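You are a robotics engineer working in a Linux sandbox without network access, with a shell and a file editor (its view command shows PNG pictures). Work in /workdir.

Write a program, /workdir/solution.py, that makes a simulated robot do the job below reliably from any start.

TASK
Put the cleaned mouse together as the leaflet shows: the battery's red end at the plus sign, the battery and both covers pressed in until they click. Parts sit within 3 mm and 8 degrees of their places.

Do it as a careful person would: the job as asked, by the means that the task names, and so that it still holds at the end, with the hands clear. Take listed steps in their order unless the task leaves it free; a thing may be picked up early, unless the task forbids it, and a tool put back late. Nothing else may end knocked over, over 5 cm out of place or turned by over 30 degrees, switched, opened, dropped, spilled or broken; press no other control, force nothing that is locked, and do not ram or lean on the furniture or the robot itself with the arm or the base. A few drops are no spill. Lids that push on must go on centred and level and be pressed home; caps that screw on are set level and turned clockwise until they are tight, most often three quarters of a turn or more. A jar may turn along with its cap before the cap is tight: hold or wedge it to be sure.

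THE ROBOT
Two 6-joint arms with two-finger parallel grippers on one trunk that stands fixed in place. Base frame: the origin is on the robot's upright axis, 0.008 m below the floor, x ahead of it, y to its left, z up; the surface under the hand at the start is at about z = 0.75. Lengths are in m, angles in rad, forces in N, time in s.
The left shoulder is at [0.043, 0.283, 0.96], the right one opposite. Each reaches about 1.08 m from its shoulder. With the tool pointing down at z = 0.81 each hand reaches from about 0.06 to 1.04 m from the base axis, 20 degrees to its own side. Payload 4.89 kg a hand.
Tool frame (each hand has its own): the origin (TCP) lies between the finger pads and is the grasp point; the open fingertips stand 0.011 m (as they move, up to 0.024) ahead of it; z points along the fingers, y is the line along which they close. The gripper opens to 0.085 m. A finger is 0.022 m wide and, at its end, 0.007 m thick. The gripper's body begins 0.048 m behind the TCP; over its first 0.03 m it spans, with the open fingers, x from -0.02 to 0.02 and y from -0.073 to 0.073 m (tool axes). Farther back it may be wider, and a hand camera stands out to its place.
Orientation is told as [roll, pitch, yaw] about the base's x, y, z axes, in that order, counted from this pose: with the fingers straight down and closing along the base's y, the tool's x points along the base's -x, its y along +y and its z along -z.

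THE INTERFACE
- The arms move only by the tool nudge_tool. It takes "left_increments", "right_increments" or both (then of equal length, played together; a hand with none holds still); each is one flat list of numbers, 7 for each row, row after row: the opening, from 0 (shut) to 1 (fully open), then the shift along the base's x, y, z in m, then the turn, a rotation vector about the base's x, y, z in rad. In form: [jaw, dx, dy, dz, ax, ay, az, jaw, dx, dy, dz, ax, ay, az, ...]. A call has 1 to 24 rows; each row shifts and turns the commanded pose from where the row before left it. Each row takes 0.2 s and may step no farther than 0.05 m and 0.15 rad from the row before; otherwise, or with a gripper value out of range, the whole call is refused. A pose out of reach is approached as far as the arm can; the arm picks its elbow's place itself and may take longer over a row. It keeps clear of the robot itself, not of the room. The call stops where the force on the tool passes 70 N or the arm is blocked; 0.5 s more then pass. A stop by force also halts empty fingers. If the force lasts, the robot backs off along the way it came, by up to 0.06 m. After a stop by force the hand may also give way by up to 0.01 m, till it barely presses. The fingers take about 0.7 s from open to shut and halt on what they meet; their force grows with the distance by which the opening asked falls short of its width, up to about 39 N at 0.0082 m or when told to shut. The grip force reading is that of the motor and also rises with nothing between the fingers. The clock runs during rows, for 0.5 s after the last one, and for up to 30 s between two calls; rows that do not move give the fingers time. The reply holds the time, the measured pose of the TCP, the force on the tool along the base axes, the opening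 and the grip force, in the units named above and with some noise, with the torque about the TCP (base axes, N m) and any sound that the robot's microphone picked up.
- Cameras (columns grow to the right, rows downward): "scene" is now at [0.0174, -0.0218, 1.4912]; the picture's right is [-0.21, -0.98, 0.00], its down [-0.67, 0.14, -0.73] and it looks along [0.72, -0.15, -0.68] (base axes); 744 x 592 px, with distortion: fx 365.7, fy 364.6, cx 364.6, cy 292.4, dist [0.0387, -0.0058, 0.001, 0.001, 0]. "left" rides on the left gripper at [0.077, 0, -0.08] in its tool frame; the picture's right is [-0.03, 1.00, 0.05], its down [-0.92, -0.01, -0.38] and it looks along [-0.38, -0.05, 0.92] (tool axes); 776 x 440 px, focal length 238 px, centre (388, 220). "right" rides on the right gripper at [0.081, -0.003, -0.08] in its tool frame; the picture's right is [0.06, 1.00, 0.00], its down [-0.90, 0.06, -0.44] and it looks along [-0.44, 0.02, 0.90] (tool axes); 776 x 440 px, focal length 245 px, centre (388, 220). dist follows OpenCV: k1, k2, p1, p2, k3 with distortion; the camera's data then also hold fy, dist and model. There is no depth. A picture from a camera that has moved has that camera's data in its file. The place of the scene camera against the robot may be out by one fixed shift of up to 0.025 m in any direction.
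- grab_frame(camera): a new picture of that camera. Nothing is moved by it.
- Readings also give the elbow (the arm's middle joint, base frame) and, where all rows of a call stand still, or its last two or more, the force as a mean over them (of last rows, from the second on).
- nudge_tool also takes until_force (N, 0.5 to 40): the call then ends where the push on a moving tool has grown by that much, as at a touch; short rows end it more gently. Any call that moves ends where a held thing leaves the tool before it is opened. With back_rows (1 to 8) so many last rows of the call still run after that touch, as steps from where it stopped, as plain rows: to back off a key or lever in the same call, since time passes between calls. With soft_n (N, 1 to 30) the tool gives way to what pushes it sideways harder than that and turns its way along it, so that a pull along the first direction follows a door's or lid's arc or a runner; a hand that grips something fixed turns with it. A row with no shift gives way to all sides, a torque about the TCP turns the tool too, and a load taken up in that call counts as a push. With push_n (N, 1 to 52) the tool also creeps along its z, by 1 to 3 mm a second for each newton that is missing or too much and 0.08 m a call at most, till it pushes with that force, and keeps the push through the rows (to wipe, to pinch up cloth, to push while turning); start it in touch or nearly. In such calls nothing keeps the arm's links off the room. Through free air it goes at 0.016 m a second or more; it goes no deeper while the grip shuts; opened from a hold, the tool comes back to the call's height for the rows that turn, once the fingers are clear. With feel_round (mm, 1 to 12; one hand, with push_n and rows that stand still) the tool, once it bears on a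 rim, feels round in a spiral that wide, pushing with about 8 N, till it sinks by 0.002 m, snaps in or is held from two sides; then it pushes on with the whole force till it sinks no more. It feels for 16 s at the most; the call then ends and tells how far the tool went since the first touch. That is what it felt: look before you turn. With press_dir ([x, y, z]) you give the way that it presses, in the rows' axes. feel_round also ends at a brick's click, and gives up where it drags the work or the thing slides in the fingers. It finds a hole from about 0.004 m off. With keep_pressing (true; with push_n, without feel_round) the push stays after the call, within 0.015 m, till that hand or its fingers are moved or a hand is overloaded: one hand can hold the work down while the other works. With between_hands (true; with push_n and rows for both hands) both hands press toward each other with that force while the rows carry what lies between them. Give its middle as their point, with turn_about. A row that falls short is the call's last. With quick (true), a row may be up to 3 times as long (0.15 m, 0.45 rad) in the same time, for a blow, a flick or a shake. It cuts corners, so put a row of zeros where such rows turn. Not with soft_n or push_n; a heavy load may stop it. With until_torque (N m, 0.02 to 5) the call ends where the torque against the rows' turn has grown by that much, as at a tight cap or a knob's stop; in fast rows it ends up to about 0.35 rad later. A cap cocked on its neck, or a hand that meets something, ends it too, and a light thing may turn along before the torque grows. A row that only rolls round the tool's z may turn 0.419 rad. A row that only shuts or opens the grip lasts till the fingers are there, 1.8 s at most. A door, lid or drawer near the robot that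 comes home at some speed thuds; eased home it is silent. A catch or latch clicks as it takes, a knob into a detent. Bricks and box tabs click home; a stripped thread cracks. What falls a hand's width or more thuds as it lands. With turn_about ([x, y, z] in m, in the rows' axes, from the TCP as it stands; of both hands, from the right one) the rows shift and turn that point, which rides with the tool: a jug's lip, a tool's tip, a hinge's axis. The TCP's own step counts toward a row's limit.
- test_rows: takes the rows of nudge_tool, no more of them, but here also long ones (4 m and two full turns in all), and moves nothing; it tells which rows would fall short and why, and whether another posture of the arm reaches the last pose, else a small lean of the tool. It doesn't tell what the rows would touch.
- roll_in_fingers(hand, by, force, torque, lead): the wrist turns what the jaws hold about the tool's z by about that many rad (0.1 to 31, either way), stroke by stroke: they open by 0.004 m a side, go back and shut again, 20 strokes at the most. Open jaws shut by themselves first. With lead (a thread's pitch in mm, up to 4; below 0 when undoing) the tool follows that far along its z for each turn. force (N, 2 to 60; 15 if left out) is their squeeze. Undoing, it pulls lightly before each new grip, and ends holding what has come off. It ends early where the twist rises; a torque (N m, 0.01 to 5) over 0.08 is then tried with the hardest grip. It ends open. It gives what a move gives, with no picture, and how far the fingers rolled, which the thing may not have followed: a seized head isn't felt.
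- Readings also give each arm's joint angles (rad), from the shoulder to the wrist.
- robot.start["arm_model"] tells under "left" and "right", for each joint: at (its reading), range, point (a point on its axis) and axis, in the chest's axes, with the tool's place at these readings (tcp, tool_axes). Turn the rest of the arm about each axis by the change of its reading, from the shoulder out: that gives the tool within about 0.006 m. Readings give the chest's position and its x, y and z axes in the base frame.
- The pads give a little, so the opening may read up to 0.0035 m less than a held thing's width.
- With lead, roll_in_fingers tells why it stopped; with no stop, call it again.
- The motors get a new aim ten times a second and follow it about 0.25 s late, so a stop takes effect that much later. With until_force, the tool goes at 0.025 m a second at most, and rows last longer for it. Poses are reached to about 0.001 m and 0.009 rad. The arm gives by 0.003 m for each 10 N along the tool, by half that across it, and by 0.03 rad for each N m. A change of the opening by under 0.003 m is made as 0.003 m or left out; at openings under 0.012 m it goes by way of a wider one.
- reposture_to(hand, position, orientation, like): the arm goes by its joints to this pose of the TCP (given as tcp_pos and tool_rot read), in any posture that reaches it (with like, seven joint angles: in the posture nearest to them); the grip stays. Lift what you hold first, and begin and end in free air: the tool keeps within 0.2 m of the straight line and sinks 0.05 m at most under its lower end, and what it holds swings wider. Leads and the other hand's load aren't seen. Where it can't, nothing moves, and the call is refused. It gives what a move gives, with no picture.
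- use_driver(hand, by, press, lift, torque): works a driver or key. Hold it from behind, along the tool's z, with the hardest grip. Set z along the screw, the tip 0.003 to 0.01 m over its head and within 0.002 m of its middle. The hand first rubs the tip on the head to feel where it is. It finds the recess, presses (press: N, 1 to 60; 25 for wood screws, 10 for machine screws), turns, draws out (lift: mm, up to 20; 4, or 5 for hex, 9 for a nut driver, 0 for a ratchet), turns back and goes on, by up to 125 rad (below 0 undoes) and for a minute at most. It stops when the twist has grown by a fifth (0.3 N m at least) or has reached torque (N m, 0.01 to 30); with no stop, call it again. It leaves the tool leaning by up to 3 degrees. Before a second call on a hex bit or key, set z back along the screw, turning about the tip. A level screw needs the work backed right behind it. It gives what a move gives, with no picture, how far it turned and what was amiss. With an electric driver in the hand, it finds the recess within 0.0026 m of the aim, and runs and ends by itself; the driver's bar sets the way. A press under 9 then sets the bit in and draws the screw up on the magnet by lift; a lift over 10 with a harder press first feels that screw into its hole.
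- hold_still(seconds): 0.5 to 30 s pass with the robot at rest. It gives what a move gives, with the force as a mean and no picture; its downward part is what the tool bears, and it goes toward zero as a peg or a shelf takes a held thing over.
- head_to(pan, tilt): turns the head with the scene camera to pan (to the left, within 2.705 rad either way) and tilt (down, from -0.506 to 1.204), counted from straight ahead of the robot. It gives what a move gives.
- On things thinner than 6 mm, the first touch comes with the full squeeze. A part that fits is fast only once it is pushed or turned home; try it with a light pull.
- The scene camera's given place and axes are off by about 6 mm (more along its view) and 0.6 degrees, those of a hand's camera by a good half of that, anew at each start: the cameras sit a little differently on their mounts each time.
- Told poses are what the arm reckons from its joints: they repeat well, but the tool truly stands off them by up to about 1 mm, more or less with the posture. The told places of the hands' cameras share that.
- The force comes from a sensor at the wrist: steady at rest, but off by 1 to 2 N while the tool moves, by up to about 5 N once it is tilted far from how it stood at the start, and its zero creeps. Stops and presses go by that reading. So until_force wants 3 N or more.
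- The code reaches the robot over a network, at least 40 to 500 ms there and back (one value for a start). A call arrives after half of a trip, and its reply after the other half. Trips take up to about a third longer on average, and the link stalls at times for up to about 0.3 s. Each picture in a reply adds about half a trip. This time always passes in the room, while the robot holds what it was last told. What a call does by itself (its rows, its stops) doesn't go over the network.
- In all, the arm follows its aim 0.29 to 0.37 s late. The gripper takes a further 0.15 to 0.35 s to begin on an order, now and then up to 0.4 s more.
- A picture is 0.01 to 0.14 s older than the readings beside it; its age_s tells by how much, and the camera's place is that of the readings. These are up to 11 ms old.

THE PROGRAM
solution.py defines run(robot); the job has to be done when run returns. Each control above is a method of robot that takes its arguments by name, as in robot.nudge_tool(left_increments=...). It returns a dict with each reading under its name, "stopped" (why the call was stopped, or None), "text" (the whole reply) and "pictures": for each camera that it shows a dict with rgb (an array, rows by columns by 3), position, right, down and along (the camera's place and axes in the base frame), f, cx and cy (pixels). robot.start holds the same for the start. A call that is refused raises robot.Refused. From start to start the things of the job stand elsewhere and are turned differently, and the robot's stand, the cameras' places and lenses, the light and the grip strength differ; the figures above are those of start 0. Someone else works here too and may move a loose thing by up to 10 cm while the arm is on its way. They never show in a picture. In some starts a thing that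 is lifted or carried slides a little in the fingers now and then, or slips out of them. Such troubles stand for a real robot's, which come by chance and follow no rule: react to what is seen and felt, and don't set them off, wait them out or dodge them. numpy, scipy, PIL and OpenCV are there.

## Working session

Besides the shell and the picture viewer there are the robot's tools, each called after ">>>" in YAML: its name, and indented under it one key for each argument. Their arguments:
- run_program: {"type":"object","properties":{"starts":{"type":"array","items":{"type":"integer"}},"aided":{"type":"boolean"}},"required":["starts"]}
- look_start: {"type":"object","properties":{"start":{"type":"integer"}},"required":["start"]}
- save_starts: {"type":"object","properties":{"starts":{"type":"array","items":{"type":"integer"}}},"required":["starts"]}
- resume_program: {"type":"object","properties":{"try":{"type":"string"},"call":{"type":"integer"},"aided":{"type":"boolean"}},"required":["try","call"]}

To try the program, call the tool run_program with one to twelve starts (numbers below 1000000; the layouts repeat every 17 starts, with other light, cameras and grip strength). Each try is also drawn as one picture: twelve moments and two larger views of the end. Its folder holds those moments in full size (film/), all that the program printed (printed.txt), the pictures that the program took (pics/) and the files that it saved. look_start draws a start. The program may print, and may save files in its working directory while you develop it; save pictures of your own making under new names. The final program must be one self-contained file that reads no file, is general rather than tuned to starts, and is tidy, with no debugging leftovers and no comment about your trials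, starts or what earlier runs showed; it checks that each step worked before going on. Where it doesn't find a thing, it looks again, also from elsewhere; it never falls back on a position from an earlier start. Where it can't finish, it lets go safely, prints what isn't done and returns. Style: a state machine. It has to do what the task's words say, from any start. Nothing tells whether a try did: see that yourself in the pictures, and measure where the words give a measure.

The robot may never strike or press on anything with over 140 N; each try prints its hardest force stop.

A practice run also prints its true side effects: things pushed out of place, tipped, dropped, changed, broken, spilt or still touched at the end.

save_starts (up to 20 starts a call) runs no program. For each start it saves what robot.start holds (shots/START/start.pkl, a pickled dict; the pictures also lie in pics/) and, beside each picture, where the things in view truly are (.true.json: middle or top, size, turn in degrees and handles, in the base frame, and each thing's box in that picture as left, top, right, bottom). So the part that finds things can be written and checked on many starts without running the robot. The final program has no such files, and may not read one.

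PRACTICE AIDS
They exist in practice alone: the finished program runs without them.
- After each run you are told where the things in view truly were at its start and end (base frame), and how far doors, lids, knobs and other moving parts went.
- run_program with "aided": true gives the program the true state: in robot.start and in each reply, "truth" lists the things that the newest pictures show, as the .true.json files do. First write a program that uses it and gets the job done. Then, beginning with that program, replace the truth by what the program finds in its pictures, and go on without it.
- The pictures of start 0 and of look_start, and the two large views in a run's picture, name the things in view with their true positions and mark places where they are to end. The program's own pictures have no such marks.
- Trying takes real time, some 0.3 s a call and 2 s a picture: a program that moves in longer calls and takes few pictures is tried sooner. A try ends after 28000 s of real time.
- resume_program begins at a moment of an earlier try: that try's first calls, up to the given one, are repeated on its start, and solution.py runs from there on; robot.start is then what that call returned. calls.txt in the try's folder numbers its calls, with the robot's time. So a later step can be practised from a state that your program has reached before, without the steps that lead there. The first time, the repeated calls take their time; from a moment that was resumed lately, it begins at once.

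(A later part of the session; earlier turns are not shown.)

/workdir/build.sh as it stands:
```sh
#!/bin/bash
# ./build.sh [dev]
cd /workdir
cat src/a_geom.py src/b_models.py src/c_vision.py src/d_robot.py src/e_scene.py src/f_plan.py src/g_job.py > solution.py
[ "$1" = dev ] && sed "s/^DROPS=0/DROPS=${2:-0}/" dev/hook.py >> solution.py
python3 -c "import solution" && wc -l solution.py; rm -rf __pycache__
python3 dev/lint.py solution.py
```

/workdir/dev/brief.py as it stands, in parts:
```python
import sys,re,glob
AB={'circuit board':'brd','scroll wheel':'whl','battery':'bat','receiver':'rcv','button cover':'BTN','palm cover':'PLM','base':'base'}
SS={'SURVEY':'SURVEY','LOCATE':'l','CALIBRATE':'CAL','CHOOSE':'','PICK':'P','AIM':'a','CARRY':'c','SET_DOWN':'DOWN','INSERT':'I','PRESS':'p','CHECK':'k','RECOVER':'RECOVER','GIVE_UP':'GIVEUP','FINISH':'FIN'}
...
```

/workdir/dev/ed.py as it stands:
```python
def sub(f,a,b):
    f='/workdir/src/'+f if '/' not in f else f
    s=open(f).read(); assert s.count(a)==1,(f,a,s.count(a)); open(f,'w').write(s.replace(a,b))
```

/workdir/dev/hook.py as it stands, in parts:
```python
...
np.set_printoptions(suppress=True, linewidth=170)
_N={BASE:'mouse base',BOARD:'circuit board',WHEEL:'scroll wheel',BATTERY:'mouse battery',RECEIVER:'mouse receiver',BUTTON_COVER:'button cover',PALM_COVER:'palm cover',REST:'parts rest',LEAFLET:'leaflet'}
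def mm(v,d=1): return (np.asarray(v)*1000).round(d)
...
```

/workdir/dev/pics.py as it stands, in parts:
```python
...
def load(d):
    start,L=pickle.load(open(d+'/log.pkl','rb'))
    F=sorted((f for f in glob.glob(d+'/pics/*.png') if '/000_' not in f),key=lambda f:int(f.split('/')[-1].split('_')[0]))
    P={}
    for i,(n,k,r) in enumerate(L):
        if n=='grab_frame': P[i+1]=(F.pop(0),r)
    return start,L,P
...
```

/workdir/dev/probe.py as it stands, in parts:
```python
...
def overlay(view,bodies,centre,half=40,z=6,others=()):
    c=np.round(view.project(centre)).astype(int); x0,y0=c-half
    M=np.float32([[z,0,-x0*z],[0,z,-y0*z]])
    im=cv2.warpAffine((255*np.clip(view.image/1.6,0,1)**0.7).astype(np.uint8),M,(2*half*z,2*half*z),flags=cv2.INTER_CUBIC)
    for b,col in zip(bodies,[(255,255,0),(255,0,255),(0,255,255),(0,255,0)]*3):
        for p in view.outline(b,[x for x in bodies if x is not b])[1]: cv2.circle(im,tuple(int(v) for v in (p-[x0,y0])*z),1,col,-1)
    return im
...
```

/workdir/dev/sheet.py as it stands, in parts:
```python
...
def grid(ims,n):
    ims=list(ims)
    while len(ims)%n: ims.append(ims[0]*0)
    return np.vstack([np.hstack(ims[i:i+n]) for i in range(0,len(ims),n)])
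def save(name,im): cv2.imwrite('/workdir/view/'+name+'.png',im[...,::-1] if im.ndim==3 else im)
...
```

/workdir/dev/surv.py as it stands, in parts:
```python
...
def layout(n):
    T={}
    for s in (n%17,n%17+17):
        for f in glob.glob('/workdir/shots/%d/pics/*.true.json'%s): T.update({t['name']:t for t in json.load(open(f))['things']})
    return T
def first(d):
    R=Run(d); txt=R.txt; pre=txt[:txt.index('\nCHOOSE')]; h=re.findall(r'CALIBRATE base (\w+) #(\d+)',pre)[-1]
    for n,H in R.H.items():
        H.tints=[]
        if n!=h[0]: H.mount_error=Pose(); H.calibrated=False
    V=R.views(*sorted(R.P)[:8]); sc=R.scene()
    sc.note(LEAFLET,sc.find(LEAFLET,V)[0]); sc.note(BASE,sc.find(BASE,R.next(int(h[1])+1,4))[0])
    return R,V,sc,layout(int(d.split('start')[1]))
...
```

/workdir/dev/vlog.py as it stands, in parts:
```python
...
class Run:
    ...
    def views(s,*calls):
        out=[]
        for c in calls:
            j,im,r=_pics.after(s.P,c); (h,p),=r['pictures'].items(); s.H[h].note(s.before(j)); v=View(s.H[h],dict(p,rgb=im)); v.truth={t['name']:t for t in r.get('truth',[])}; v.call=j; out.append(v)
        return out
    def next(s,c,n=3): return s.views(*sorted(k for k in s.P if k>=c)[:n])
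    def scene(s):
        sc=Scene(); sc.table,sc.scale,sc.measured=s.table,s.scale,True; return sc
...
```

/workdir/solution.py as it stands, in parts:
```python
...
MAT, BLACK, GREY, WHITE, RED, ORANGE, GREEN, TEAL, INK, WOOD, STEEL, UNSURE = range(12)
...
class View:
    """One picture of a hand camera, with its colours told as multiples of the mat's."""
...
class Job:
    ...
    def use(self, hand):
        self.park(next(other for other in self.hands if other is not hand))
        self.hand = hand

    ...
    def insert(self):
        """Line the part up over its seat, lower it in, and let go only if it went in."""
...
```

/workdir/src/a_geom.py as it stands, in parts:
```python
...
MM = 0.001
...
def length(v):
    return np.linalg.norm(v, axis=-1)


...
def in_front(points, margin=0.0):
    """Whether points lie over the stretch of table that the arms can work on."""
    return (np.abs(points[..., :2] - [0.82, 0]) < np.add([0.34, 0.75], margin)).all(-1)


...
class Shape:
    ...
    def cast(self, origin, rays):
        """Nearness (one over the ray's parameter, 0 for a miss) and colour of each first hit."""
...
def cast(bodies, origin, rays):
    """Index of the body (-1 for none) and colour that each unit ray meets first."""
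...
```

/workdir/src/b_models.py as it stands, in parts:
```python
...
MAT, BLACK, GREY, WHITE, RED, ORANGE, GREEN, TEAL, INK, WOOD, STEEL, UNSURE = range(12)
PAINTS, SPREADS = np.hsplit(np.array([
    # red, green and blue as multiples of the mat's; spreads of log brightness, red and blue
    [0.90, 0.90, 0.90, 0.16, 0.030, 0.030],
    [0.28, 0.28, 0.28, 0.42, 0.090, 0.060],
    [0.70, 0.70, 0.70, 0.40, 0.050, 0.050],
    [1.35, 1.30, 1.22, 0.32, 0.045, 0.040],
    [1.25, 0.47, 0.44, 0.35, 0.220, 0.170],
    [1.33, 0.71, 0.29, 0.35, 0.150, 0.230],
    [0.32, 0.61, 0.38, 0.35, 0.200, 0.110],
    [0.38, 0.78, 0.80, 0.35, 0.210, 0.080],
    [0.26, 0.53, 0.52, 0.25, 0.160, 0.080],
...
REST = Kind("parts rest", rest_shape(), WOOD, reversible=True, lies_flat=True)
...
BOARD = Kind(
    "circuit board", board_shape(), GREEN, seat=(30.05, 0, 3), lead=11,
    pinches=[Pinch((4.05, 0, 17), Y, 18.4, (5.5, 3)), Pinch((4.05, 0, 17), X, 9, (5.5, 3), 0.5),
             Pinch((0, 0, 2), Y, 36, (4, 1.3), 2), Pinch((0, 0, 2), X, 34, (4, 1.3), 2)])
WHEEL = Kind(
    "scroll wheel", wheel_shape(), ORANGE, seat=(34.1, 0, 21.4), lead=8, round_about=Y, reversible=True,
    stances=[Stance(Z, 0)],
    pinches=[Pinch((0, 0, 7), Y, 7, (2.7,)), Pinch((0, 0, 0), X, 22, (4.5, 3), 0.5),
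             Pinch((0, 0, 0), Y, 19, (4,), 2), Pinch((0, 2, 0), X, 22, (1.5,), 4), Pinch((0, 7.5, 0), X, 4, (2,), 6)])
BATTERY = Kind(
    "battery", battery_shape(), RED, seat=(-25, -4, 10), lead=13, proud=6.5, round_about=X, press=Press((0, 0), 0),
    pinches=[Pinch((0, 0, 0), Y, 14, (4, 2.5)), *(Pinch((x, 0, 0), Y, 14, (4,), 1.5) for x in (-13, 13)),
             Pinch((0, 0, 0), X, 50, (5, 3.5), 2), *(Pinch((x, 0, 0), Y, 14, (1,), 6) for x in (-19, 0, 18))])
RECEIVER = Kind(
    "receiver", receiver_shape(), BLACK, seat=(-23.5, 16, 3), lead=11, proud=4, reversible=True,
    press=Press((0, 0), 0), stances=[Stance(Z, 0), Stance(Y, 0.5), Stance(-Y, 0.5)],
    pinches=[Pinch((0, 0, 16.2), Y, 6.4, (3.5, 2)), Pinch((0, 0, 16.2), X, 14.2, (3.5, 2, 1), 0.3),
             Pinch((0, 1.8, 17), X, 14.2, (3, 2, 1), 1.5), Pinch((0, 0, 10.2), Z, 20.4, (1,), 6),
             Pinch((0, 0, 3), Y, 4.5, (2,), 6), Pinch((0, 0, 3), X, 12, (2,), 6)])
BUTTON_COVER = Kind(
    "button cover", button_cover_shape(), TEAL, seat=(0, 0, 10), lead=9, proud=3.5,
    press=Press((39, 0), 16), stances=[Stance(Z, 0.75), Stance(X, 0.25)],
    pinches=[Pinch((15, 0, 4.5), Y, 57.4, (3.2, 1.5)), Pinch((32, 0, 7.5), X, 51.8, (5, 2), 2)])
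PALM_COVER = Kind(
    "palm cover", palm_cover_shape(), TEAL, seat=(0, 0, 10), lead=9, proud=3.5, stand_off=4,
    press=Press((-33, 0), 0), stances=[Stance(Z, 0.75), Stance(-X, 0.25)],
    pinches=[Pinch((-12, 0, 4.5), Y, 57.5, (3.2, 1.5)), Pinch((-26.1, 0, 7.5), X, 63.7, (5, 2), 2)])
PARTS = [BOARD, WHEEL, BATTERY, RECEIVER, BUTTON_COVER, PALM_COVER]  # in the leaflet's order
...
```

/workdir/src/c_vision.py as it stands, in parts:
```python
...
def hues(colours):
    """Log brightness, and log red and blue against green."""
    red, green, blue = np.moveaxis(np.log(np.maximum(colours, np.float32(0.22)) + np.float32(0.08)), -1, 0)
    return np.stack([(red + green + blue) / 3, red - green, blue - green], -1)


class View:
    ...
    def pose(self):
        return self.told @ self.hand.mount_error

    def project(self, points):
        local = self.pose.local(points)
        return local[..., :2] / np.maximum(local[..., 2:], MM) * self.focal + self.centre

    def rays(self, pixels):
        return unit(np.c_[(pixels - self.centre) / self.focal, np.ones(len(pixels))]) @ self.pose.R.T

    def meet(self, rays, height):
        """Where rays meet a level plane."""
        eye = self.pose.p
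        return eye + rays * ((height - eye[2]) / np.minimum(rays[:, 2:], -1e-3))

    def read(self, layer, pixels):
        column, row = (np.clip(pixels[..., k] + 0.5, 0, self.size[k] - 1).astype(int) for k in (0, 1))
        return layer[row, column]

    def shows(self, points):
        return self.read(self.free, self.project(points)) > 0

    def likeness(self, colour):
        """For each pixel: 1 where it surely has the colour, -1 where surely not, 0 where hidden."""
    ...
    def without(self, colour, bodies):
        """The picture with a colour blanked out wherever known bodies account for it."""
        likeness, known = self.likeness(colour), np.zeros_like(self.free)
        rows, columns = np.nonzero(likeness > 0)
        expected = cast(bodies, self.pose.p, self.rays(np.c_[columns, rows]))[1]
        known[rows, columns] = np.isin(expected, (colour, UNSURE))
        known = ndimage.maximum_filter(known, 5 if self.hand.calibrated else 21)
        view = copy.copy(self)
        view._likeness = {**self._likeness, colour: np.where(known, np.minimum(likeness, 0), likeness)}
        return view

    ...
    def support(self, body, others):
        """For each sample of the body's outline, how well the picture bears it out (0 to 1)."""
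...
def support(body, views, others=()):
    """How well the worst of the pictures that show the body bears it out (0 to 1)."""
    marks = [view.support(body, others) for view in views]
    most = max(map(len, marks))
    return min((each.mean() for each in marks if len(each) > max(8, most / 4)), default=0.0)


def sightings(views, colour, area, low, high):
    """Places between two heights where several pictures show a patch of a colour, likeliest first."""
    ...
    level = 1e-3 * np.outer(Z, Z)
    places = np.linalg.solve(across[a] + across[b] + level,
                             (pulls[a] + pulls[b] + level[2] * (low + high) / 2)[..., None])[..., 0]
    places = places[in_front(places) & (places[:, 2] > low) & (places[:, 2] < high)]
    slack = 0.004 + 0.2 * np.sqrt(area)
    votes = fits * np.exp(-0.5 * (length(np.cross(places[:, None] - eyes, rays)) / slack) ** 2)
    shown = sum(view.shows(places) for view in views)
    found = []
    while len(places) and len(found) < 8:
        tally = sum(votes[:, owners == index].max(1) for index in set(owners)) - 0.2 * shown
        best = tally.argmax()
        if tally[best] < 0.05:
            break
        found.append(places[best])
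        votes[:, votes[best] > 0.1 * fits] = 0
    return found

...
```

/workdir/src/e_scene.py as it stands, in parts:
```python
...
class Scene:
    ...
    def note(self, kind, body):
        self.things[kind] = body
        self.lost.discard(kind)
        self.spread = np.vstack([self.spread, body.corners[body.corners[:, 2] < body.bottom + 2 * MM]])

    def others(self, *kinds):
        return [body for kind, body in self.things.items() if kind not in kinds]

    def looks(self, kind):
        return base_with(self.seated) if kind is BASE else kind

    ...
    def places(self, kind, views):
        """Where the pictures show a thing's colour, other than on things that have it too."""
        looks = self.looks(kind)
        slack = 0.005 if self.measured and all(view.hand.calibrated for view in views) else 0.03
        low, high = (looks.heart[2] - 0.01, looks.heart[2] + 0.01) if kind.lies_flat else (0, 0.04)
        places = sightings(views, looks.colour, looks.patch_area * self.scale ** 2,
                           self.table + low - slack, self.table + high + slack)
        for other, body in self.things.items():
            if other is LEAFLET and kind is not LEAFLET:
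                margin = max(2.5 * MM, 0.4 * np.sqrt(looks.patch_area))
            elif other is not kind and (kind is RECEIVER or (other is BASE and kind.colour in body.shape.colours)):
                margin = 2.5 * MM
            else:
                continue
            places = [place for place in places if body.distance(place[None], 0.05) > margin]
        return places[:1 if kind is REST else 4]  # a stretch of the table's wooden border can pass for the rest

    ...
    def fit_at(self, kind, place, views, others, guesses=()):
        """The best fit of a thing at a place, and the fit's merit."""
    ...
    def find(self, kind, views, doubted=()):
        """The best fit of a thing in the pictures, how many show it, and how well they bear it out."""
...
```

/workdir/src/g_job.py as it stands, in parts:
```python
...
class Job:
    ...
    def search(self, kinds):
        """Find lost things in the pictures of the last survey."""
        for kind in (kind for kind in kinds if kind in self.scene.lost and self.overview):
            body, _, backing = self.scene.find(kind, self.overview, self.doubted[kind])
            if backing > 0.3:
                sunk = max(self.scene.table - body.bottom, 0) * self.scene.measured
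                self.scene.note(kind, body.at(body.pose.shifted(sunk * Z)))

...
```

View /workdir/view/t.png

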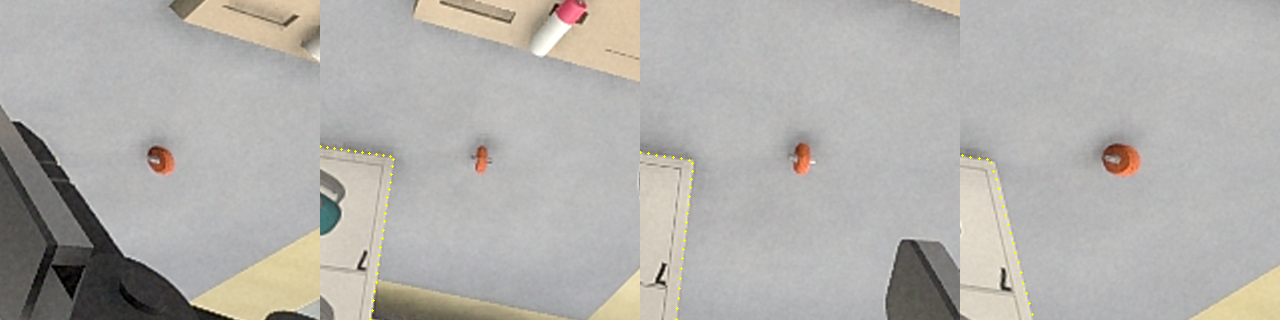

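```bash
cd /workdir && grep -E "find (battery|parts)|^SURVEY|LOCATE (bat|scr)" runs/021_start149/printed.txt | head -20; cat > /tmp/t.py <<'EOF'
__name__='x'
exec(open('/workdir/dev/surv.py').read())
R,V,sc,T=first('runs/021_start149'); c=np.array(T['scroll wheel']['centre'])
for k in (REST,WHEEL,BATTERY):
    b,n,s=sc.find(k,V); print(k.name,b and b.middle,n,s)
    if b: sc.note(k,b)
for v in V:
    if v.shows(c):
        p=v.project(c+[0,0,0.005]); print(v.hand.name,v.read(v.smooth,p),hues(v.read(v.smooth,p)),v.read(v.likeness(ORANGE),p))
print(hues(PAINTS[ORANGE]),SPREADS[ORANGE])
EOF
python3 /tmp/t.py
```

```text
SURVEY base left #0 t=0
    find parts rest [827.   0. 756.] tilt 0 n 4 sup 0.42  0.7s
    find battery [829.  -4. 773.] tilt 1 n 4 sup 0.77  1.2s
SURVEY scroll wheel right #77 t=166
SURVEY scroll wheel right #95 t=201
SURVEY scroll wheel right #113 t=233
LOCATE scroll wheel right #131 t=267
LOCATE battery right #166 t=328
    find battery [831.  -5. 769.] tilt 1 n 3 sup 0.95  0.7s
    find parts rest [826.   1. 754.] tilt 0 n 3 sup 0.88  0.5s
parts rest [0.82744381 0.00015541 0.75540937] 4 0.3912499680874116
scroll wheel None 0 0.0
battery [ 0.82910524 -0.00426628  0.77275693] 4 0.7697216260438744
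right [0.83513236 0.28063488 0.11122914] [-0.7708495   0.93120277 -0.18408346] -0.92792994
right [1.3579706  0.60915595 0.3794781 ] [-0.26223963  0.73552054 -0.40537637] 0.7116415
right [1.4084285  0.5936349  0.32474664] [-0.30061337  0.7927879  -0.50942695] 0.7414164
right [0.8400385  0.2800766  0.10731266] [-0.7695837   0.93809867 -0.18253434] -0.9358705
left [1.4565021  0.58894956 0.29573935] [-0.3171326   0.83155507 -0.576813  ] 0.7110505
left [1.1901431  0.61852384 0.41621837] [-0.2734652   0.5979156  -0.34195316] 0.73004365
left [1.1445707  0.52365196 0.28050533] [-0.4408052  0.7073479 -0.515491 ] 0.847967
left [0.98670167 0.43640032 0.22115107] [-0.59881496  0.7254443  -0.5392702 ] 0.80086017
[-0.29546162  0.57931215 -0.7585299 ] [0.35 0.15 0.23]
```

```bash
cd /workdir && cat > dev/colours.py <<'EOF'
__name__='x'
exec(open('/workdir/dev/surv.py').read())
D=[]; rng=np.random.default_rng(0)
for d in sys.argv[2:]:
    R=Run(d); sc=R.scene(); S=R.views(*sorted(R.P)[:8]); T=layout(int(d.split('start')[1]))
    for k in (BOARD,WHEEL,BATTERY,BUTTON_COVER,PALM_COVER):
        m=re.search(r'LOCATE %s \w+ #(\d+).*\n    find %s \[(.*?)\] tilt \d+ n 3'%(k.name,k.name),R.txt)
        if not m: continue
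        V=R.next(int(m[1])+1); c=np.array(m[2].split(),float)*MM
        P=[p for p in sc.places(k,V) if length(p-c)<0.03] or [c]
        b,_=sc.fit_at(k,P[0],V,[])
        if support(b,V)<0.6: print('weak',d,k.name); continue
        if length(c-T[_N[k]]['centre'])<0.004: V+=sorted((v for v in S if v.shows(c) and v.hand is V[0].hand),key=lambda v:length(v.pose.p-c))[:3]
        for i,v in enumerate(V):
            px=np.clip(v.project(b.corners),2,np.subtract(v.size,3)); px=rng.uniform(px.min(0),px.max(0),(1500,2)); ok=v.read(v.free,px)>0
            for o in ((1.2,0),(-1.2,0),(0,1.2),(0,-1.2)): ok&=cast([b],v.pose.p,v.rays(px+o))[1]==k.colour
            if ok.sum()>20: D.append((d[-3:],k.name,k.colour,i,v.read(v.smooth,px[ok][:300])))
    for i,v in enumerate(S[::2]):
        px=rng.uniform([0,0],v.size,(6000,2)); w=v.meet(v.rays(px),sc.table); ok=(v.read(v.free,px)>0)&in_front(w)&(w[:,0]<0.97)
        for n,t in T.items():
            if 'rest' not in n: ok&=length(np.cross(v.rays(px),t['centre']-v.pose.p))>0.5*length(np.array(t['size']))+0.01
        D.append((d[-3:],'bg',MAT,i,v.read(v.smooth,px[ok])))
pickle.dump(D,open(sys.argv[1],'wb'))
EOF
export OMP_NUM_THREADS=1 OPENBLAS_NUM_THREADS=1; (python3 dev/colours.py dev/colA.pkl runs/01[478]* & python3 dev/colours.py dev/colB.pkl runs/02[01]* runs/01[56]*; wait) 2>&1 | tail
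```

```text
weak runs/018_start117 scroll wheel
```

```bash
cd /workdir && cat > /tmp/t.py <<'EOF'
import pickle,sys; sys.path.insert(0,'/workdir')
from solution import *
D=pickle.load(open('dev/colA.pkl','rb'))+pickle.load(open('dev/colB.pkl','rb'))
import matplotlib; matplotlib.use('Agg'); import matplotlib.pyplot as plt
EOF
python3 /tmp/t.py 2>&1 | tail -1; cat > /tmp/t.py <<'EOF'
import pickle,sys; sys.path.insert(0,'/workdir')
from solution import *
D=pickle.load(open('dev/colA.pkl','rb'))+pickle.load(open('dev/colB.pkl','rb'))
def like(px,c):
    v=View.__new__(View); v.smooth=px[None]; v.free=1; v._likeness={}; return v.likeness(c)[0]
for c,n in ((GREEN,'green'),(ORANGE,'orange'),(RED,'red'),(TEAL,'teal')):
    E=[(d[0],d[3],(like(d[4],c)>0).mean(),np.median(d[4],0)) for d in D if d[2]==c]
    f=np.array([e[2] for e in E]); bg=np.array([(like(d[4],c)>0).mean() for d in D if d[1]=='bg'])
    print(n,len(E),'cover',np.percentile(f,[0,1,5,25,50]).round(2),'bg %',(100*np.percentile(bg,[50,90,99,100])).round(2))
    if len(sys.argv)>1:
      M=np.array([e[3] for e in E]); H=np.log(M+0.08); print('   median',np.median(M,0).round(2),'r-g',np.percentile(H[:,0]-H[:,1],[0,5,50,95,100]).round(2),'b-g',np.percentile(H[:,2]-H[:,1],[0,5,50,95,100]).round(2))
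    for e in sorted(E,key=lambda e:e[2])[:5]: print('    ',e[0],e[1],round(e[2],2),e[3].round(2))
EOF
python3 /tmp/t.py 1
```

```text
ModuleNotFoundError: No module named 'matplotlib'
green 350 cover [0.23 0.79 0.93 0.99 1.  ] bg % [0.   0.   0.05 0.09]
   median [0.31 0.59 0.39] r-g [-0.98 -0.79 -0.54 -0.24 -0.08] b-g [-0.64 -0.52 -0.36 -0.2  -0.15]
     t20 5 0.23 [0.31 0.34 0.24]
     126 1 0.68 [0.29 0.73 0.35]
     149 0 0.69 [0.18 0.5  0.23]
     126 3 0.75 [0.25 0.66 0.31]
     t14 5 0.84 [0.3  0.59 0.4 ]
orange 382 cover [0.39 0.69 0.86 1.   1.  ] bg % [0.   0.   0.23 7.99]
   median [1.36 0.7  0.29] r-g [0.33 0.48 0.6  0.73 0.85] b-g [-1.61 -1.29 -0.77 -0.41 -0.21]
     149 5 0.39 [0.79 0.31 0.16]
     149 0 0.51 [0.95 0.36 0.17]
     104 5 0.63 [0.8  0.36 0.12]
     122 4 0.65 [0.9  0.4  0.22]
     136 5 0.7 [0.83 0.42 0.28]
red 376 cover [0.1  0.24 0.56 1.   1.  ] bg % [0.   0.   0.96 3.09]
   median [1.44 0.49 0.46] r-g [0.66 0.76 0.98 1.23 1.5 ] b-g [-0.73 -0.36 -0.04  0.28  0.4 ]
     149 1 0.1 [1.78 0.42 0.63]
     136 1 0.15 [1.49 0.34 0.53]
     118 0 0.18 [1.61 0.52 0.25]
     145 0 0.24 [1.92 0.41 0.63]
     149 2 0.24 [1.76 0.44 0.65]
teal 680 cover [0.62 0.89 0.99 1.   1.  ] bg % [ 0.03  4.79 40.71 52.29]
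   median [0.45 0.94 0.96] r-g [-1.05 -0.86 -0.65 -0.49 -0.38] b-g [-0.14 -0.08  0.03  0.1   0.19]
     105 0 0.62 [0.35 0.99 0.85]
     142 2 0.63 [0.3  1.01 0.9 ]
     t26 2 0.66 [0.25 0.83 0.73]
     105 1 0.78 [0.35 0.98 0.85]
     105 2 0.78 [0.39 1.05 0.92]
```

```bash
cd /workdir && cat > /tmp/t2.py <<'EOF'
import pickle,sys; sys.path.insert(0,'/workdir')
from solution import *
D=pickle.load(open('dev/colA.pkl','rb'))+pickle.load(open('dev/colB.pkl','rb'))
def like(px,c):
    v=View.__new__(View); v.smooth=px[None]; v.free=1; v._likeness={}; return v.likeness(c)[0]
def ev(c):
    f=np.array([(like(d[4],c)>0).mean() for d in D if d[2]==c]); m=np.array([like(d[4],c).mean() for d in D if d[2]==c]); bg=np.array([(like(d[4],c)>0).mean() for d in D if d[1]=='bg'])
    x={GREEN:TEAL,TEAL:GREEN,RED:ORANGE,ORANGE:RED}[c]; cr=np.array([(like(d[4],c)>0).mean() for d in D if d[2]==x])
    print('  ',PAINTS[c],SPREADS[c],'cover',np.percentile(f,[0,1,5]).round(2),'mean',np.percentile(m,[1,50]).round(2),'bg %',(100*np.percentile(bg,[50,90,97])).round(2),'cross',cr.mean().round(2))
for c,n in ((GREEN,'green'),(ORANGE,'orange'),(RED,'red'),(TEAL,'teal')):
    H=hues(np.vstack([d[4] for d in D if d[2]==c])); m=H.mean(0); g=m[0]-(m[1]+m[2])/3
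    print(n,(np.exp([g+m[1],g,g+m[2]])-0.08).round(2),H.std(0).round(2)); ev(c)
    for p,s in {GREEN:[((.32,.61,.38),(.35,.2,.14))],ORANGE:[((1.33,.66,.3),(.35,.16,.29))],RED:[((1.35,.47,.44),(.35,.24,.24))],TEAL:[((.39,.85,.86),(.37,.21,.09))]}[c]:
        PAINTS[c]=p; SPREADS[c]=s; ev(c)
print([(d[0],d[3],round((like(d[4],TEAL)>0).mean(),2),np.median(d[4],0).round(2).tolist()) for d in D if d[1]=='bg' and (like(d[4],TEAL)>0).mean()>0.2])
EOF
python3 /tmp/t2.py | sed 's/np.float64//g' | cut -c1-900
```

```text
green [0.32 0.59 0.39] [0.21 0.17 0.11]
   [0.32 0.61 0.38] [0.35 0.2  0.11] cover [0.23 0.79 0.93] mean [0.39 0.85] bg % [0. 0. 0.] cross 0.0
   [0.32 0.61 0.38] [0.35 0.2  0.14] cover [0.29 0.88 0.96] mean [0.59 0.88] bg % [0.   0.   0.13] cross 0.03
orange [1.27 0.67 0.3 ] [0.22 0.09 0.23]
   [1.33 0.71 0.29] [0.35 0.15 0.23] cover [0.39 0.69 0.86] mean [0.22 0.87] bg % [0. 0. 0.] cross 0.04
   [1.33 0.66 0.3 ] [0.35 0.16 0.29] cover [0.7  0.83 0.95] mean [0.55 0.89] bg % [0. 0. 0.] cross 0.36
red [1.39 0.48 0.46] [0.22 0.19 0.21]
   [1.25 0.47 0.44] [0.35 0.22 0.17] cover [0.1  0.24 0.56] mean [-0.45  0.84] bg % [0.   0.   0.14] cross 0.12
   [1.35 0.47 0.44] [0.35 0.24 0.24] cover [0.45 0.86 0.99] mean [0.38 0.88] bg % [0. 0. 0.] cross 0.27
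teal [0.45 0.89 0.91] [0.23 0.16 0.06]
   [0.38 0.78 0.8 ] [0.35 0.21 0.08] cover [0.62 0.89 0.99] mean [0.4  0.89] bg % [ 0.03  4.79 19.02] cross 0.0
   [0.39 0.85 0.86] [0.37 0.21 0.09] cover [0.91 0.96 0.99] mean [0.56 0.9 ] bg % [0.   0.3  4.05] cross 0.0
[('rt8', 2, (0.32), [0.6800000071525574, 0.7699999809265137, 0.7400000095367432]), ('124', 2, (0.2), [1.0, 1.0, 0.949999988079071])]
```

```bash
cd /workdir && cat > /tmp/e.py <<'EOF'
exec(open('/workdir/dev/ed.py').read())
f='b_models.py'
sub(f,"[1.25, 0.47, 0.44, 0.35, 0.220, 0.170]","[1.35, 0.47, 0.44, 0.35, 0.240, 0.240]")
sub(f,"[1.33, 0.71, 0.29, 0.35, 0.150, 0.230]","[1.33, 0.67, 0.30, 0.35, 0.155, 0.280]")
sub(f,"[0.32, 0.61, 0.38, 0.35, 0.200, 0.110]","[0.32, 0.61, 0.38, 0.35, 0.200, 0.130]")
sub(f,"[0.38, 0.78, 0.80, 0.35, 0.210, 0.080]","[0.39, 0.84, 0.85, 0.37, 0.210, 0.090]")
sub('c_vision.py',"np.isin(expected, (colour, UNSURE))","np.isin(expected, (colour, UNSURE, *(WARM if colour in WARM else ())))")
sub(f,"PAINTS, SPREADS = np.hsplit","WARM = (RED, ORANGE)  # in some lights, one passes for the other\nPAINTS, SPREADS = np.hsplit")
EOF
python3 /tmp/e.py; ./build.sh dev; export OMP_NUM_THREADS=1 OPENBLAS_NUM_THREADS=1; (timeout 570 python3 dev/surv.py all runs/01[78]* > /tmp/a.txt 2>&1 & timeout 570 python3 dev/surv.py all runs/02[01]* > /tmp/b.txt 2>&1; wait); cat /tmp/a.txt /tmp/b.txt
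```

```text
1994 solution.py
102 | 103 | 104 | 105 | 106 | 107 | 108 part n4 0.44 e6 | 109 | 110 | 111 | 112 | 113 rece n4 0.41 e279!! | 114 | 115 part n4 0.30 e6 | 116 | 117 | 118 part n4 0.33 e7 | 119 circ n4 0.43 e6 | 120 | 121 | 122 | 123 circ n4 0.41 e4 | 124 | 125 | 126 | 127 | 128 | 129 scro n4 0.36 e8 | 130 | 131 | 132 | 133 | 134 | 135 | 136 | 137 | 138 | 139 | 140 part n4 0.44 e2 | 141 | 142 part n4 0.31 e4 | 143 | 144 | 145 | 146 | 147 | 148 | 149 part n4 0.39 e2 | 
```

```bash
cd /workdir && cat > /tmp/t.py <<'EOF'
__name__='x'
exec(open('/workdir/dev/surv.py').read())
R,V,sc,T=first('runs/017_start113')
for k in [REST,*sorted(PARTS,key=lambda p:-p.patch_area)]:
    if k is RECEIVER:
        W=[v.without(BLACK,sc.others(k)) for v in V]
        print(np.round(sc.places(k,W),3), np.round(sightings(W,BLACK,k.patch_area,sc.table-0.03,sc.table+0.07),3))
    b,n,s=sc.find(k,V); sc.note(k,b)
print(b.middle,s); c=b.middle; t=np.array(T['mouse receiver']['centre'])
near=lambda c:sorted((v for v in V if v.shows(c)),key=lambda v:length(v.pose.p-c))
save('t',grid([overlay(v,[b],c,40,4) for v in near(c)[:2]]+[overlay(v,[],t,40,4) for v in near(t)[:2]],4))
EOF
python3 /tmp/t.py
```

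```text
[[ 0.947  0.402  0.776]
 [ 0.782 -0.004  0.741]
 [ 1.016  0.239  0.798]
 [ 0.842  0.427  0.744]] [[ 0.947  0.402  0.776]
 [ 0.958  0.395  0.785]
 [ 0.782 -0.004  0.741]
 [ 1.016  0.239  0.798]
 [ 0.844  0.427  0.743]
 [ 0.759  0.144  0.743]
 [ 0.756  0.614  0.758]
 [ 0.63   0.393  0.743]]
[0.94355473 0.40578748 0.76880635] 0.41056356158326257
```

View /workdir/view/t.png

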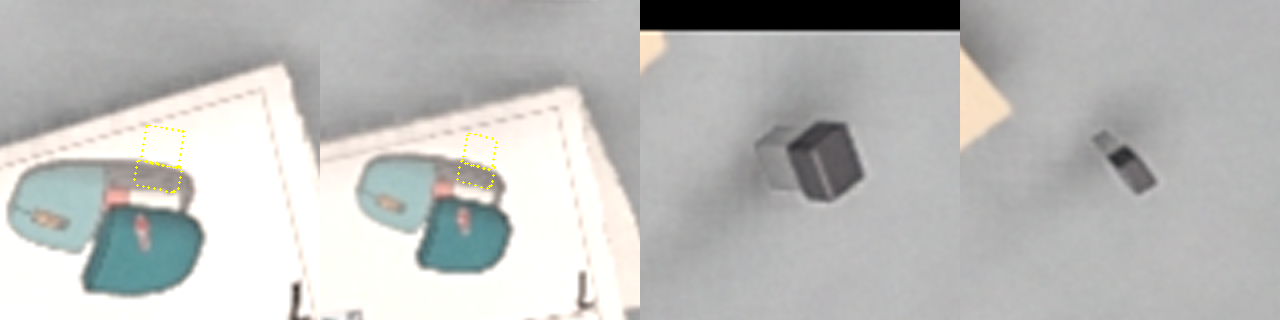

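```bash
cd /workdir && cat > /tmp/e.py <<'EOF'
exec(open('/workdir/dev/ed.py').read())
sub('e_scene.py',"margin = max(2.5 * MM, 0.4 * np.sqrt(looks.patch_area))","margin = max(0.012, 0.4 * np.sqrt(looks.patch_area))")
sub('e_scene.py',"1 if kind is REST else 4]","1 if kind is REST else 5]")
sub('c_vision.py',"len(found) < 8","len(found) < 12")
EOF
python3 /tmp/e.py; ./build.sh dev; export OMP_NUM_THREADS=1 OPENBLAS_NUM_THREADS=1; (python3 dev/surv.py all runs/017_start113 runs/020_start130 runs/021_start147 & timeout 400 python3 dev/fake.py 4 rand drop=2 > /tmp/f.txt; wait); python3 dev/brief.py /tmp/f.txt
```

```text
1994 solution.py
113 | 130 | 147 | f.txt  | base/L: SURVEY | base/R: l CAL | brd/L: l CAL l a P c DOWN | brd/R: l a P c RECOVER(GONE) ok | whl/R: ok | bat/L: l a P c I p(snap) | bat/R: k | rcv/L: l a P c DOWN | rcv/R: ok | BTN/R: ok | PLM/L: l a P c DOWN | PLM/R: ok FIN DONE  => RESULT ['4', 'rand', 'drop=2'] OK picks 10 76s
```

>>> run_program:
  starts: [150,151,152,153,154,155,156,157,158,159,160,161]

```text
start 150: the program ran to its end; ended at 729 s after 337 calls; force stops 0; side effects: none; picture: runs/022_start150/film.png
truly, at the start (base frame, m): mouse base middle [0.849, -0.157, 0.742], turned -73.0 degrees; circuit board middle [0.823, 0.126, 0.746], turned 85.0 degrees; scroll wheel middle [0.846, -0.031, 0.746], turned 44.0 degrees; mouse receiver middle [0.955, 0.271, 0.745], turned 13.0 degrees; mouse battery middle [1.017, 0.067, 0.742], turned -63.0 degrees; button cover middle [0.928, -0.51, 0.749], turned 8.0 degrees; palm cover middle [0.862, -0.281, 0.749], turned -42.0 degrees; parts rest middle [0.922, 0.128, 0.743], turned -97.0 degrees
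truly, at the end (base frame, m): mouse base middle [0.851, -0.155, 0.742], turned -73.0 degrees; circuit board middle [0.86, -0.184, 0.749], turned -73.0 degrees; scroll wheel middle [0.861, -0.188, 0.757], turned -73.0 degrees; mouse receiver middle [0.86, -0.127, 0.748], turned -73.0 degrees; mouse battery middle [0.84, -0.132, 0.745], turned -74.0 degrees; button cover middle [0.86, -0.186, 0.759], turned -73.0 degrees; palm cover middle [0.843, -0.129, 0.759], turned -73.0 degrees

start 151: the program ran to its end; ended at 552 s after 308 calls; force stops 0; side effects: none; picture: runs/022_start151/film.png
truly, at the start (base frame, m): mouse base middle [0.729, 0.046, 0.74], turned 83.0 degrees; circuit board middle [0.697, 0.187, 0.743], turned 33.0 degrees; scroll wheel middle [0.827, 0.056, 0.744], turned 89.0 degrees; mouse receiver middle [0.714, 0.385, 0.743], turned 107.0 degrees; mouse battery middle [0.929, 0.101, 0.74], turned 113.0 degrees; button cover middle [0.797, -0.075, 0.746], turned 80.0 degrees; palm cover middle [0.898, -0.165, 0.747], turned 94.0 degrees; parts rest middle [0.85, 0.318, 0.741], turned -110.0 degrees
truly, at the end (base frame, m): mouse base middle [0.729, 0.045, 0.74], turned 82.0 degrees; circuit board middle [0.733, 0.076, 0.747], turned 82.0 degrees; scroll wheel middle [0.734, 0.08, 0.755], turned 82.0 degrees; mouse receiver middle [0.709, 0.022, 0.746], turned 82.0 degrees; mouse battery middle [0.729, 0.019, 0.743], turned 82.0 degrees; button cover middle [0.733, 0.078, 0.757], turned 82.0 degrees; palm cover middle [0.725, 0.018, 0.758], turned 82.0 degrees

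start 152: the program ran to its end; ended at 634 s after 320 calls; force stops 0; side effects: none; picture: runs/022_start152/film.png
truly, at the start (base frame, m): mouse base middle [0.725, -0.091, 0.759], turned 92.0 degrees; circuit board middle [0.972, 0.254, 0.762], turned 167.0 degrees; scroll wheel middle [0.875, -0.119, 0.763], turned -77.0 degrees; mouse receiver middle [0.727, 0.16, 0.762], turned 164.0 degrees; mouse battery middle [0.873, -0.026, 0.758], turned -102.0 degrees; button cover middle [0.685, -0.424, 0.765], turned -173.0 degrees; palm cover middle [0.793, -0.239, 0.766], turned -55.0 degrees
truly, at the end (base frame, m): mouse base middle [0.725, -0.094, 0.759], turned 92.0 degrees; circuit board middle [0.725, -0.061, 0.765], turned 91.0 degrees; button cover middle [0.724, -0.059, 0.776], turned 91.0 degrees; palm cover middle [0.726, -0.121, 0.776], turned 91.0 degrees

start 153: the program ran to its end; ended at 567 s after 283 calls; force stops 0; side effects: none; picture: runs/022_start153/film.png
truly, at the start (base frame, m): mouse base middle [0.816, -0.137, 0.757], turned 177.0 degrees; circuit board middle [0.758, 0.026, 0.76], turned -76.0 degrees; scroll wheel middle [0.942, -0.043, 0.76], turned -153.0 degrees; mouse receiver middle [0.761, -0.094, 0.76], turned -150.0 degrees; mouse battery middle [0.796, -0.053, 0.757], turned -36.0 degrees; button cover middle [0.856, -0.326, 0.763], turned -161.0 degrees; palm cover middle [0.675, -0.269, 0.763], turned 112.0 degrees; parts rest middle [0.814, 0.154, 0.757], turned -42.0 degrees
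truly, at the end (base frame, m): mouse base middle [0.818, -0.138, 0.757], turned 178.0 degrees; circuit board middle [0.79, -0.137, 0.763], turned 178.0 degrees; scroll wheel middle [0.787, -0.136, 0.77], turned 178.0 degrees; button cover middle [0.788, -0.136, 0.772], turned 177.0 degrees; palm cover middle [0.843, -0.139, 0.773], turned 178.0 degrees

start 154: the program ran to its end; ended at 732 s after 343 calls; force stops 0; side effects: none; picture: runs/022_start154/film.png
truly, at the start (base frame, m): mouse base middle [0.876, 0.162, 0.742], turned 31.0 degrees; circuit board middle [0.735, 0.556, 0.745], turned 137.0 degrees; scroll wheel middle [0.644, 0.385, 0.745], turned 14.0 degrees; mouse receiver middle [0.954, 0.447, 0.745], turned -9.0 degrees; mouse battery middle [0.785, 0.288, 0.741], turned 68.0 degrees; button cover middle [0.845, -0.105, 0.748], turned 109.0 degrees; palm cover middle [0.731, -0.083, 0.748], turned 162.0 degrees; parts rest middle [0.759, 0.391, 0.742], turned 74.0 degrees
truly, at the end (base frame, m): mouse base middle [0.876, 0.161, 0.742], turned 32.0 degrees; circuit board middle [0.902, 0.177, 0.748], turned 32.0 degrees; scroll wheel middle [0.905, 0.179, 0.756], turned 32.0 degrees; button cover middle [0.904, 0.178, 0.758], turned 31.0 degrees; palm cover middle [0.854, 0.147, 0.758], turned 31.0 degrees; parts rest middle [0.759, 0.391, 0.742], turned 74.0 degrees

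start 155: the program ran to its end; ended at 1076 s after 509 calls; force stops 0; side effects: none; picture: runs/022_start155/film.png
truly, at the start (base frame, m): mouse base middle [0.859, -0.245, 0.752], turned -172.0 degrees; circuit board middle [0.933, 0.088, 0.756], turned 133.0 degrees; scroll wheel middle [0.88, -0.08, 0.756], turned -20.0 degrees; mouse receiver middle [0.745, -0.123, 0.755], turned -137.0 degrees; mouse battery middle [0.901, -0.152, 0.752], turned -57.0 degrees; button cover middle [0.923, -0.531, 0.759], turned -17.0 degrees; palm cover middle [0.757, -0.38, 0.759], turned -85.0 degrees; parts rest middle [0.831, 0.111, 0.753], turned -102.0 degrees
truly, at the end (base frame, m): mouse base middle [0.859, -0.244, 0.752], turned -172.0 degrees; circuit board middle [0.829, -0.249, 0.759], turned -172.0 degrees; scroll wheel middle [0.826, -0.249, 0.767], turned 8.0 degrees; mouse battery middle [0.883, -0.237, 0.755], turned -171.0 degrees; button cover middle [0.806, -0.108, 0.771], turned -111.0 degrees; palm cover middle [0.757, -0.38, 0.759], turned -85.0 degrees

start 156: the program ran to its end; ended at 705 s after 327 calls; force stops 0; side effects: none; picture: runs/022_start156/film.png
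truly, at the start (base frame, m): mouse base middle [0.74, 0.116, 0.745], turned 41.0 degrees; circuit board middle [0.743, 0.449, 0.763], turned -25.0 degrees; scroll wheel middle [0.859, 0.141, 0.749], turned -43.0 degrees; mouse battery middle [0.737, 0.307, 0.757], turned -123.0 degrees; button cover middle [0.774, -0.093, 0.752], turned -133.0 degrees; palm cover middle [0.982, -0.234, 0.752], turned 94.0 degrees; parts rest middle [0.748, 0.371, 0.746], turned -46.0 degrees
truly, at the end (base frame, m): mouse base middle [0.741, 0.115, 0.745], turned 39.0 degrees; circuit board middle [0.765, 0.135, 0.752], turned 39.0 degrees; scroll wheel middle [0.768, 0.138, 0.76], turned 39.0 degrees; mouse receiver middle [0.711, 0.112, 0.752], turned -140.0 degrees; mouse battery middle [0.723, 0.095, 0.748], turned 39.0 degrees; button cover middle [0.767, 0.137, 0.763], turned 40.0 degrees; palm cover middle [0.719, 0.097, 0.763], turned 40.0 degrees; parts rest middle [0.748, 0.371, 0.746], turned -46.0 degrees

start 157: the program ran to its end; ended at 663 s after 355 calls; force stops 0; side effects: none; picture: runs/022_start157/film.png
truly, at the start (base frame, m): mouse base middle [0.9, -0.166, 0.742], turned 161.0 degrees; circuit board middle [0.745, 0.218, 0.746], turned -122.0 degrees; scroll wheel middle [0.699, -0.097, 0.746], turned 55.0 degrees; mouse receiver middle [0.865, 0.213, 0.745], turned -134.0 degrees; mouse battery middle [0.733, 0.017, 0.759], turned 35.0 degrees; button cover middle [0.934, -0.347, 0.749], turned 47.0 degrees; palm cover middle [0.669, -0.223, 0.749], turned -130.0 degrees; parts rest middle [0.751, 0.061, 0.743], turned -71.0 degrees
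truly, at the end (base frame, m): mouse base middle [0.815, -0.191, 0.742], turned 162.0 degrees; circuit board middle [0.785, -0.181, 0.749], turned 162.0 degrees; scroll wheel middle [0.781, -0.179, 0.757], turned -19.0 degrees; mouse receiver middle [0.833, -0.214, 0.749], turned 161.0 degrees; button cover middle [0.782, -0.18, 0.759], turned 162.0 degrees; palm cover middle [0.841, -0.199, 0.76], turned 162.0 degrees

start 158: the program ran to its end; ended at 643 s after 305 calls; force stops 0; side effects: none; picture: runs/022_start158/film.png
truly, at the start (base frame, m): mouse base middle [0.675, -0.018, 0.746], turned -68.0 degrees; circuit board middle [0.897, 0.263, 0.75], turned 52.0 degrees; scroll wheel middle [0.805, -0.015, 0.75], turned -15.0 degrees; mouse receiver middle [0.711, 0.076, 0.749], turned -26.0 degrees; mouse battery middle [0.89, -0.043, 0.746], turned -120.0 degrees; button cover middle [0.808, -0.289, 0.752], turned 17.0 degrees; palm cover middle [0.752, -0.106, 0.753], turned 43.0 degrees; parts rest middle [0.796, 0.174, 0.747], turned -71.0 degrees
truly, at the end (base frame, m): mouse base middle [0.677, -0.016, 0.746], turned -68.0 degrees; circuit board middle [0.688, -0.042, 0.752], turned -67.0 degrees; scroll wheel middle [0.69, -0.045, 0.76], turned -66.0 degrees; mouse battery middle [0.665, 0.004, 0.749], turned -68.0 degrees; button cover middle [0.689, -0.044, 0.761], turned -68.0 degrees; palm cover middle [0.668, 0.006, 0.762], turned -68.0 degrees

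start 159: the program ran to its end; ended at 649 s after 349 calls; force stops 0; side effects: none; picture: runs/022_start159/film.png
truly, at the start (base frame, m): mouse base middle [0.891, 0.082, 0.743], turned 48.0 degrees; circuit board middle [0.819, 0.196, 0.746], turned 161.0 degrees; scroll wheel middle [0.755, 0.101, 0.747], turned 170.0 degrees; mouse receiver middle [1.038, 0.298, 0.746], turned -65.0 degrees; mouse battery middle [1.01, 0.331, 0.743], turned 137.0 degrees; button cover middle [0.869, -0.118, 0.749], turned -38.0 degrees; palm cover middle [0.95, -0.282, 0.75], turned 60.0 degrees; parts rest middle [0.911, 0.295, 0.744], turned -92.0 degrees
truly, at the end (base frame, m): mouse base middle [0.836, 0.075, 0.743], turned 47.0 degrees; circuit board middle [0.857, 0.097, 0.749], turned 47.0 degrees; scroll wheel middle [0.859, 0.1, 0.757], turned -133.0 degrees; mouse receiver middle [0.809, 0.068, 0.749], turned -133.0 degrees; mouse battery middle [0.823, 0.054, 0.746], turned 47.0 degrees; button cover middle [0.858, 0.099, 0.759], turned 47.0 degrees; palm cover middle [0.819, 0.056, 0.76], turned 47.0 degrees

start 160: the program ran to its end; ended at 628 s after 311 calls; force stops 0; side effects: none; picture: runs/022_start160/film.png
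truly, at the start (base frame, m): mouse base middle [0.746, -0.078, 0.747], turned 147.0 degrees; circuit board middle [0.693, 0.216, 0.768], turned 109.0 degrees; scroll wheel middle [0.77, 0.028, 0.751], turned -67.0 degrees; mouse receiver middle [0.743, 0.094, 0.75], turned 167.0 degrees; mouse battery middle [0.916, 0.114, 0.747], turned -24.0 degrees; button cover middle [0.908, -0.309, 0.754], turned 57.0 degrees; palm cover middle [0.818, -0.205, 0.754], turned -90.0 degrees; parts rest middle [0.656, 0.252, 0.748], turned -98.0 degrees
truly, at the end (base frame, m): mouse base middle [0.748, -0.079, 0.747], turned 146.0 degrees; circuit board middle [0.721, -0.061, 0.754], turned 146.0 degrees; scroll wheel middle [0.717, -0.058, 0.762], turned -34.0 degrees; mouse receiver middle [0.76, -0.108, 0.753], turned 146.0 degrees; mouse battery middle [0.773, -0.09, 0.75], turned 146.0 degrees; button cover middle [0.719, -0.06, 0.764], turned 146.0 degrees; palm cover middle [0.772, -0.095, 0.765], turned 146.0 degrees

start 161: the program ran to its end; ended at 799 s after 352 calls; force stops 0; side effects: none; picture: runs/022_start161/film.png
truly, at the start (base frame, m): mouse base middle [0.758, -0.169, 0.745], turned -173.0 degrees; circuit board middle [0.934, 0.124, 0.764], turned -160.0 degrees; scroll wheel middle [0.701, 0.137, 0.749], turned 59.0 degrees; mouse receiver middle [0.771, -0.036, 0.748], turned -25.0 degrees; mouse battery middle [0.904, -0.08, 0.745], turned -161.0 degrees; button cover middle [0.814, -0.501, 0.751], turned 57.0 degrees; palm cover middle [0.861, -0.281, 0.752], turned -137.0 degrees
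truly, at the end (base frame, m): mouse base middle [0.761, -0.169, 0.745], turned -173.0 degrees; circuit board middle [0.732, -0.172, 0.751], turned -173.0 degrees; scroll wheel middle [0.728, -0.173, 0.759], turned 7.0 degrees; mouse receiver middle [0.785, -0.182, 0.751], turned 7.0 degrees; mouse battery middle [0.784, -0.162, 0.748], turned -173.0 degrees; button cover middle [0.73, -0.173, 0.761], turned -174.0 degrees; palm cover middle [0.786, -0.166, 0.761], turned -173.0 degrees
```

```bash
cd /workdir && python3 dev/brief.py 'runs/022*'
```

```text
022_start150  | base/L: SURVEY | base/R: l CAL | brd/R: ok | whl/R: ok | bat/L: l CAL l a P c I p(snap) | bat/R: k | rcv/L: l a P c DOWN | rcv/R: ok | BTN/R: ok | PLM/R: ok FIN DONE
022_start151  | base/L: SURVEY l CAL | brd/L: ok | whl/L: ok | bat/L: ok | rcv/L: ok | BTN/L: ok | PLM/R: l CAL l a P c I c I p(snap) k FIN DONE
022_start152  | base/L: SURVEY | base/R: l CAL | brd/L: l CAL ok | whl/R: l a P c I c I p k | bat/R: ok | rcv/R: ok | BTN/R: ok | PLM/R: ok FIN DONE
022_start153  | base/L: SURVEY | base/R: l CAL | brd/R: ok | whl/R: ok | bat/R: ok | rcv/R: ok | BTN/R: ok | PLM/R: ok FIN DONE
022_start154  | base/L: SURVEY l CAL | brd/L: ok | whl/L: ok | bat/L: l a P c DOWN ok | rcv/L: ok | BTN/R: l CAL l a P c DOWN | BTN/L: ok | PLM/L: ok FIN DONE
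022_start155  | base/L: SURVEY | base/R: l CAL | brd/R: l a P c I c I p k | whl/R: ok | bat/R: ok | rcv/R: ok | BTN/R: l a P c RECOVER(GONE) l a P c DOWN l a P c DOWN l a P c DOWN l a P c DOWN l a P c DOWN l a P c DOWN l a P c DOWN l a P c DOWN l a P c DOWN l a P c DOWN l a P c DOWN l a GIVEUP FIN  => Not done: button cover, palm cover not in place.
022_start156  | base/L: SURVEY l CAL | brd/L: ok | whl/L: ok | bat/L: ok | rcv/L: ok | BTN/L: ok | PLM/R: l CAL l a P c DOWN ok FIN DONE
022_start157  | base/L: SURVEY | base/R: l CAL l CAL | brd/R: ok | whl/R: ok | bat/R: ok | rcv/L: l CAL l a P c DOWN | rcv/R: ok | BTN/R: ok | PLM/R: ok FIN DONE
022_start158  | base/L: SURVEY | base/R: l CAL | brd/L: l CAL ok | whl/L: ok | bat/R: ok | rcv/R: ok | BTN/R: ok | PLM/R: ok FIN DONE
022_start159  | base/L: SURVEY l CAL l a P c DOWN | brd/L: ok | whl/L: ok | bat/L: ok | rcv/L: ok | BTN/R: l CAL l a P c DOWN l a P c I p(snap) | BTN/L: k | PLM/R: ok FIN DONE
022_start160  | base/L: SURVEY | base/R: l CAL | brd/R: ok | whl/R: ok | bat/L: l CAL ok | rcv/L: ok | BTN/R: ok | PLM/R: ok FIN DONE
022_start161  | base/L: SURVEY | base/R: l CAL | brd/R: SURVEY | brd/L: l CAL ok | whl/L: ok | bat/R: ok | rcv/R: ok | BTN/R: ok | PLM/R: l a P c I c DOWN ok FIN DONE
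```

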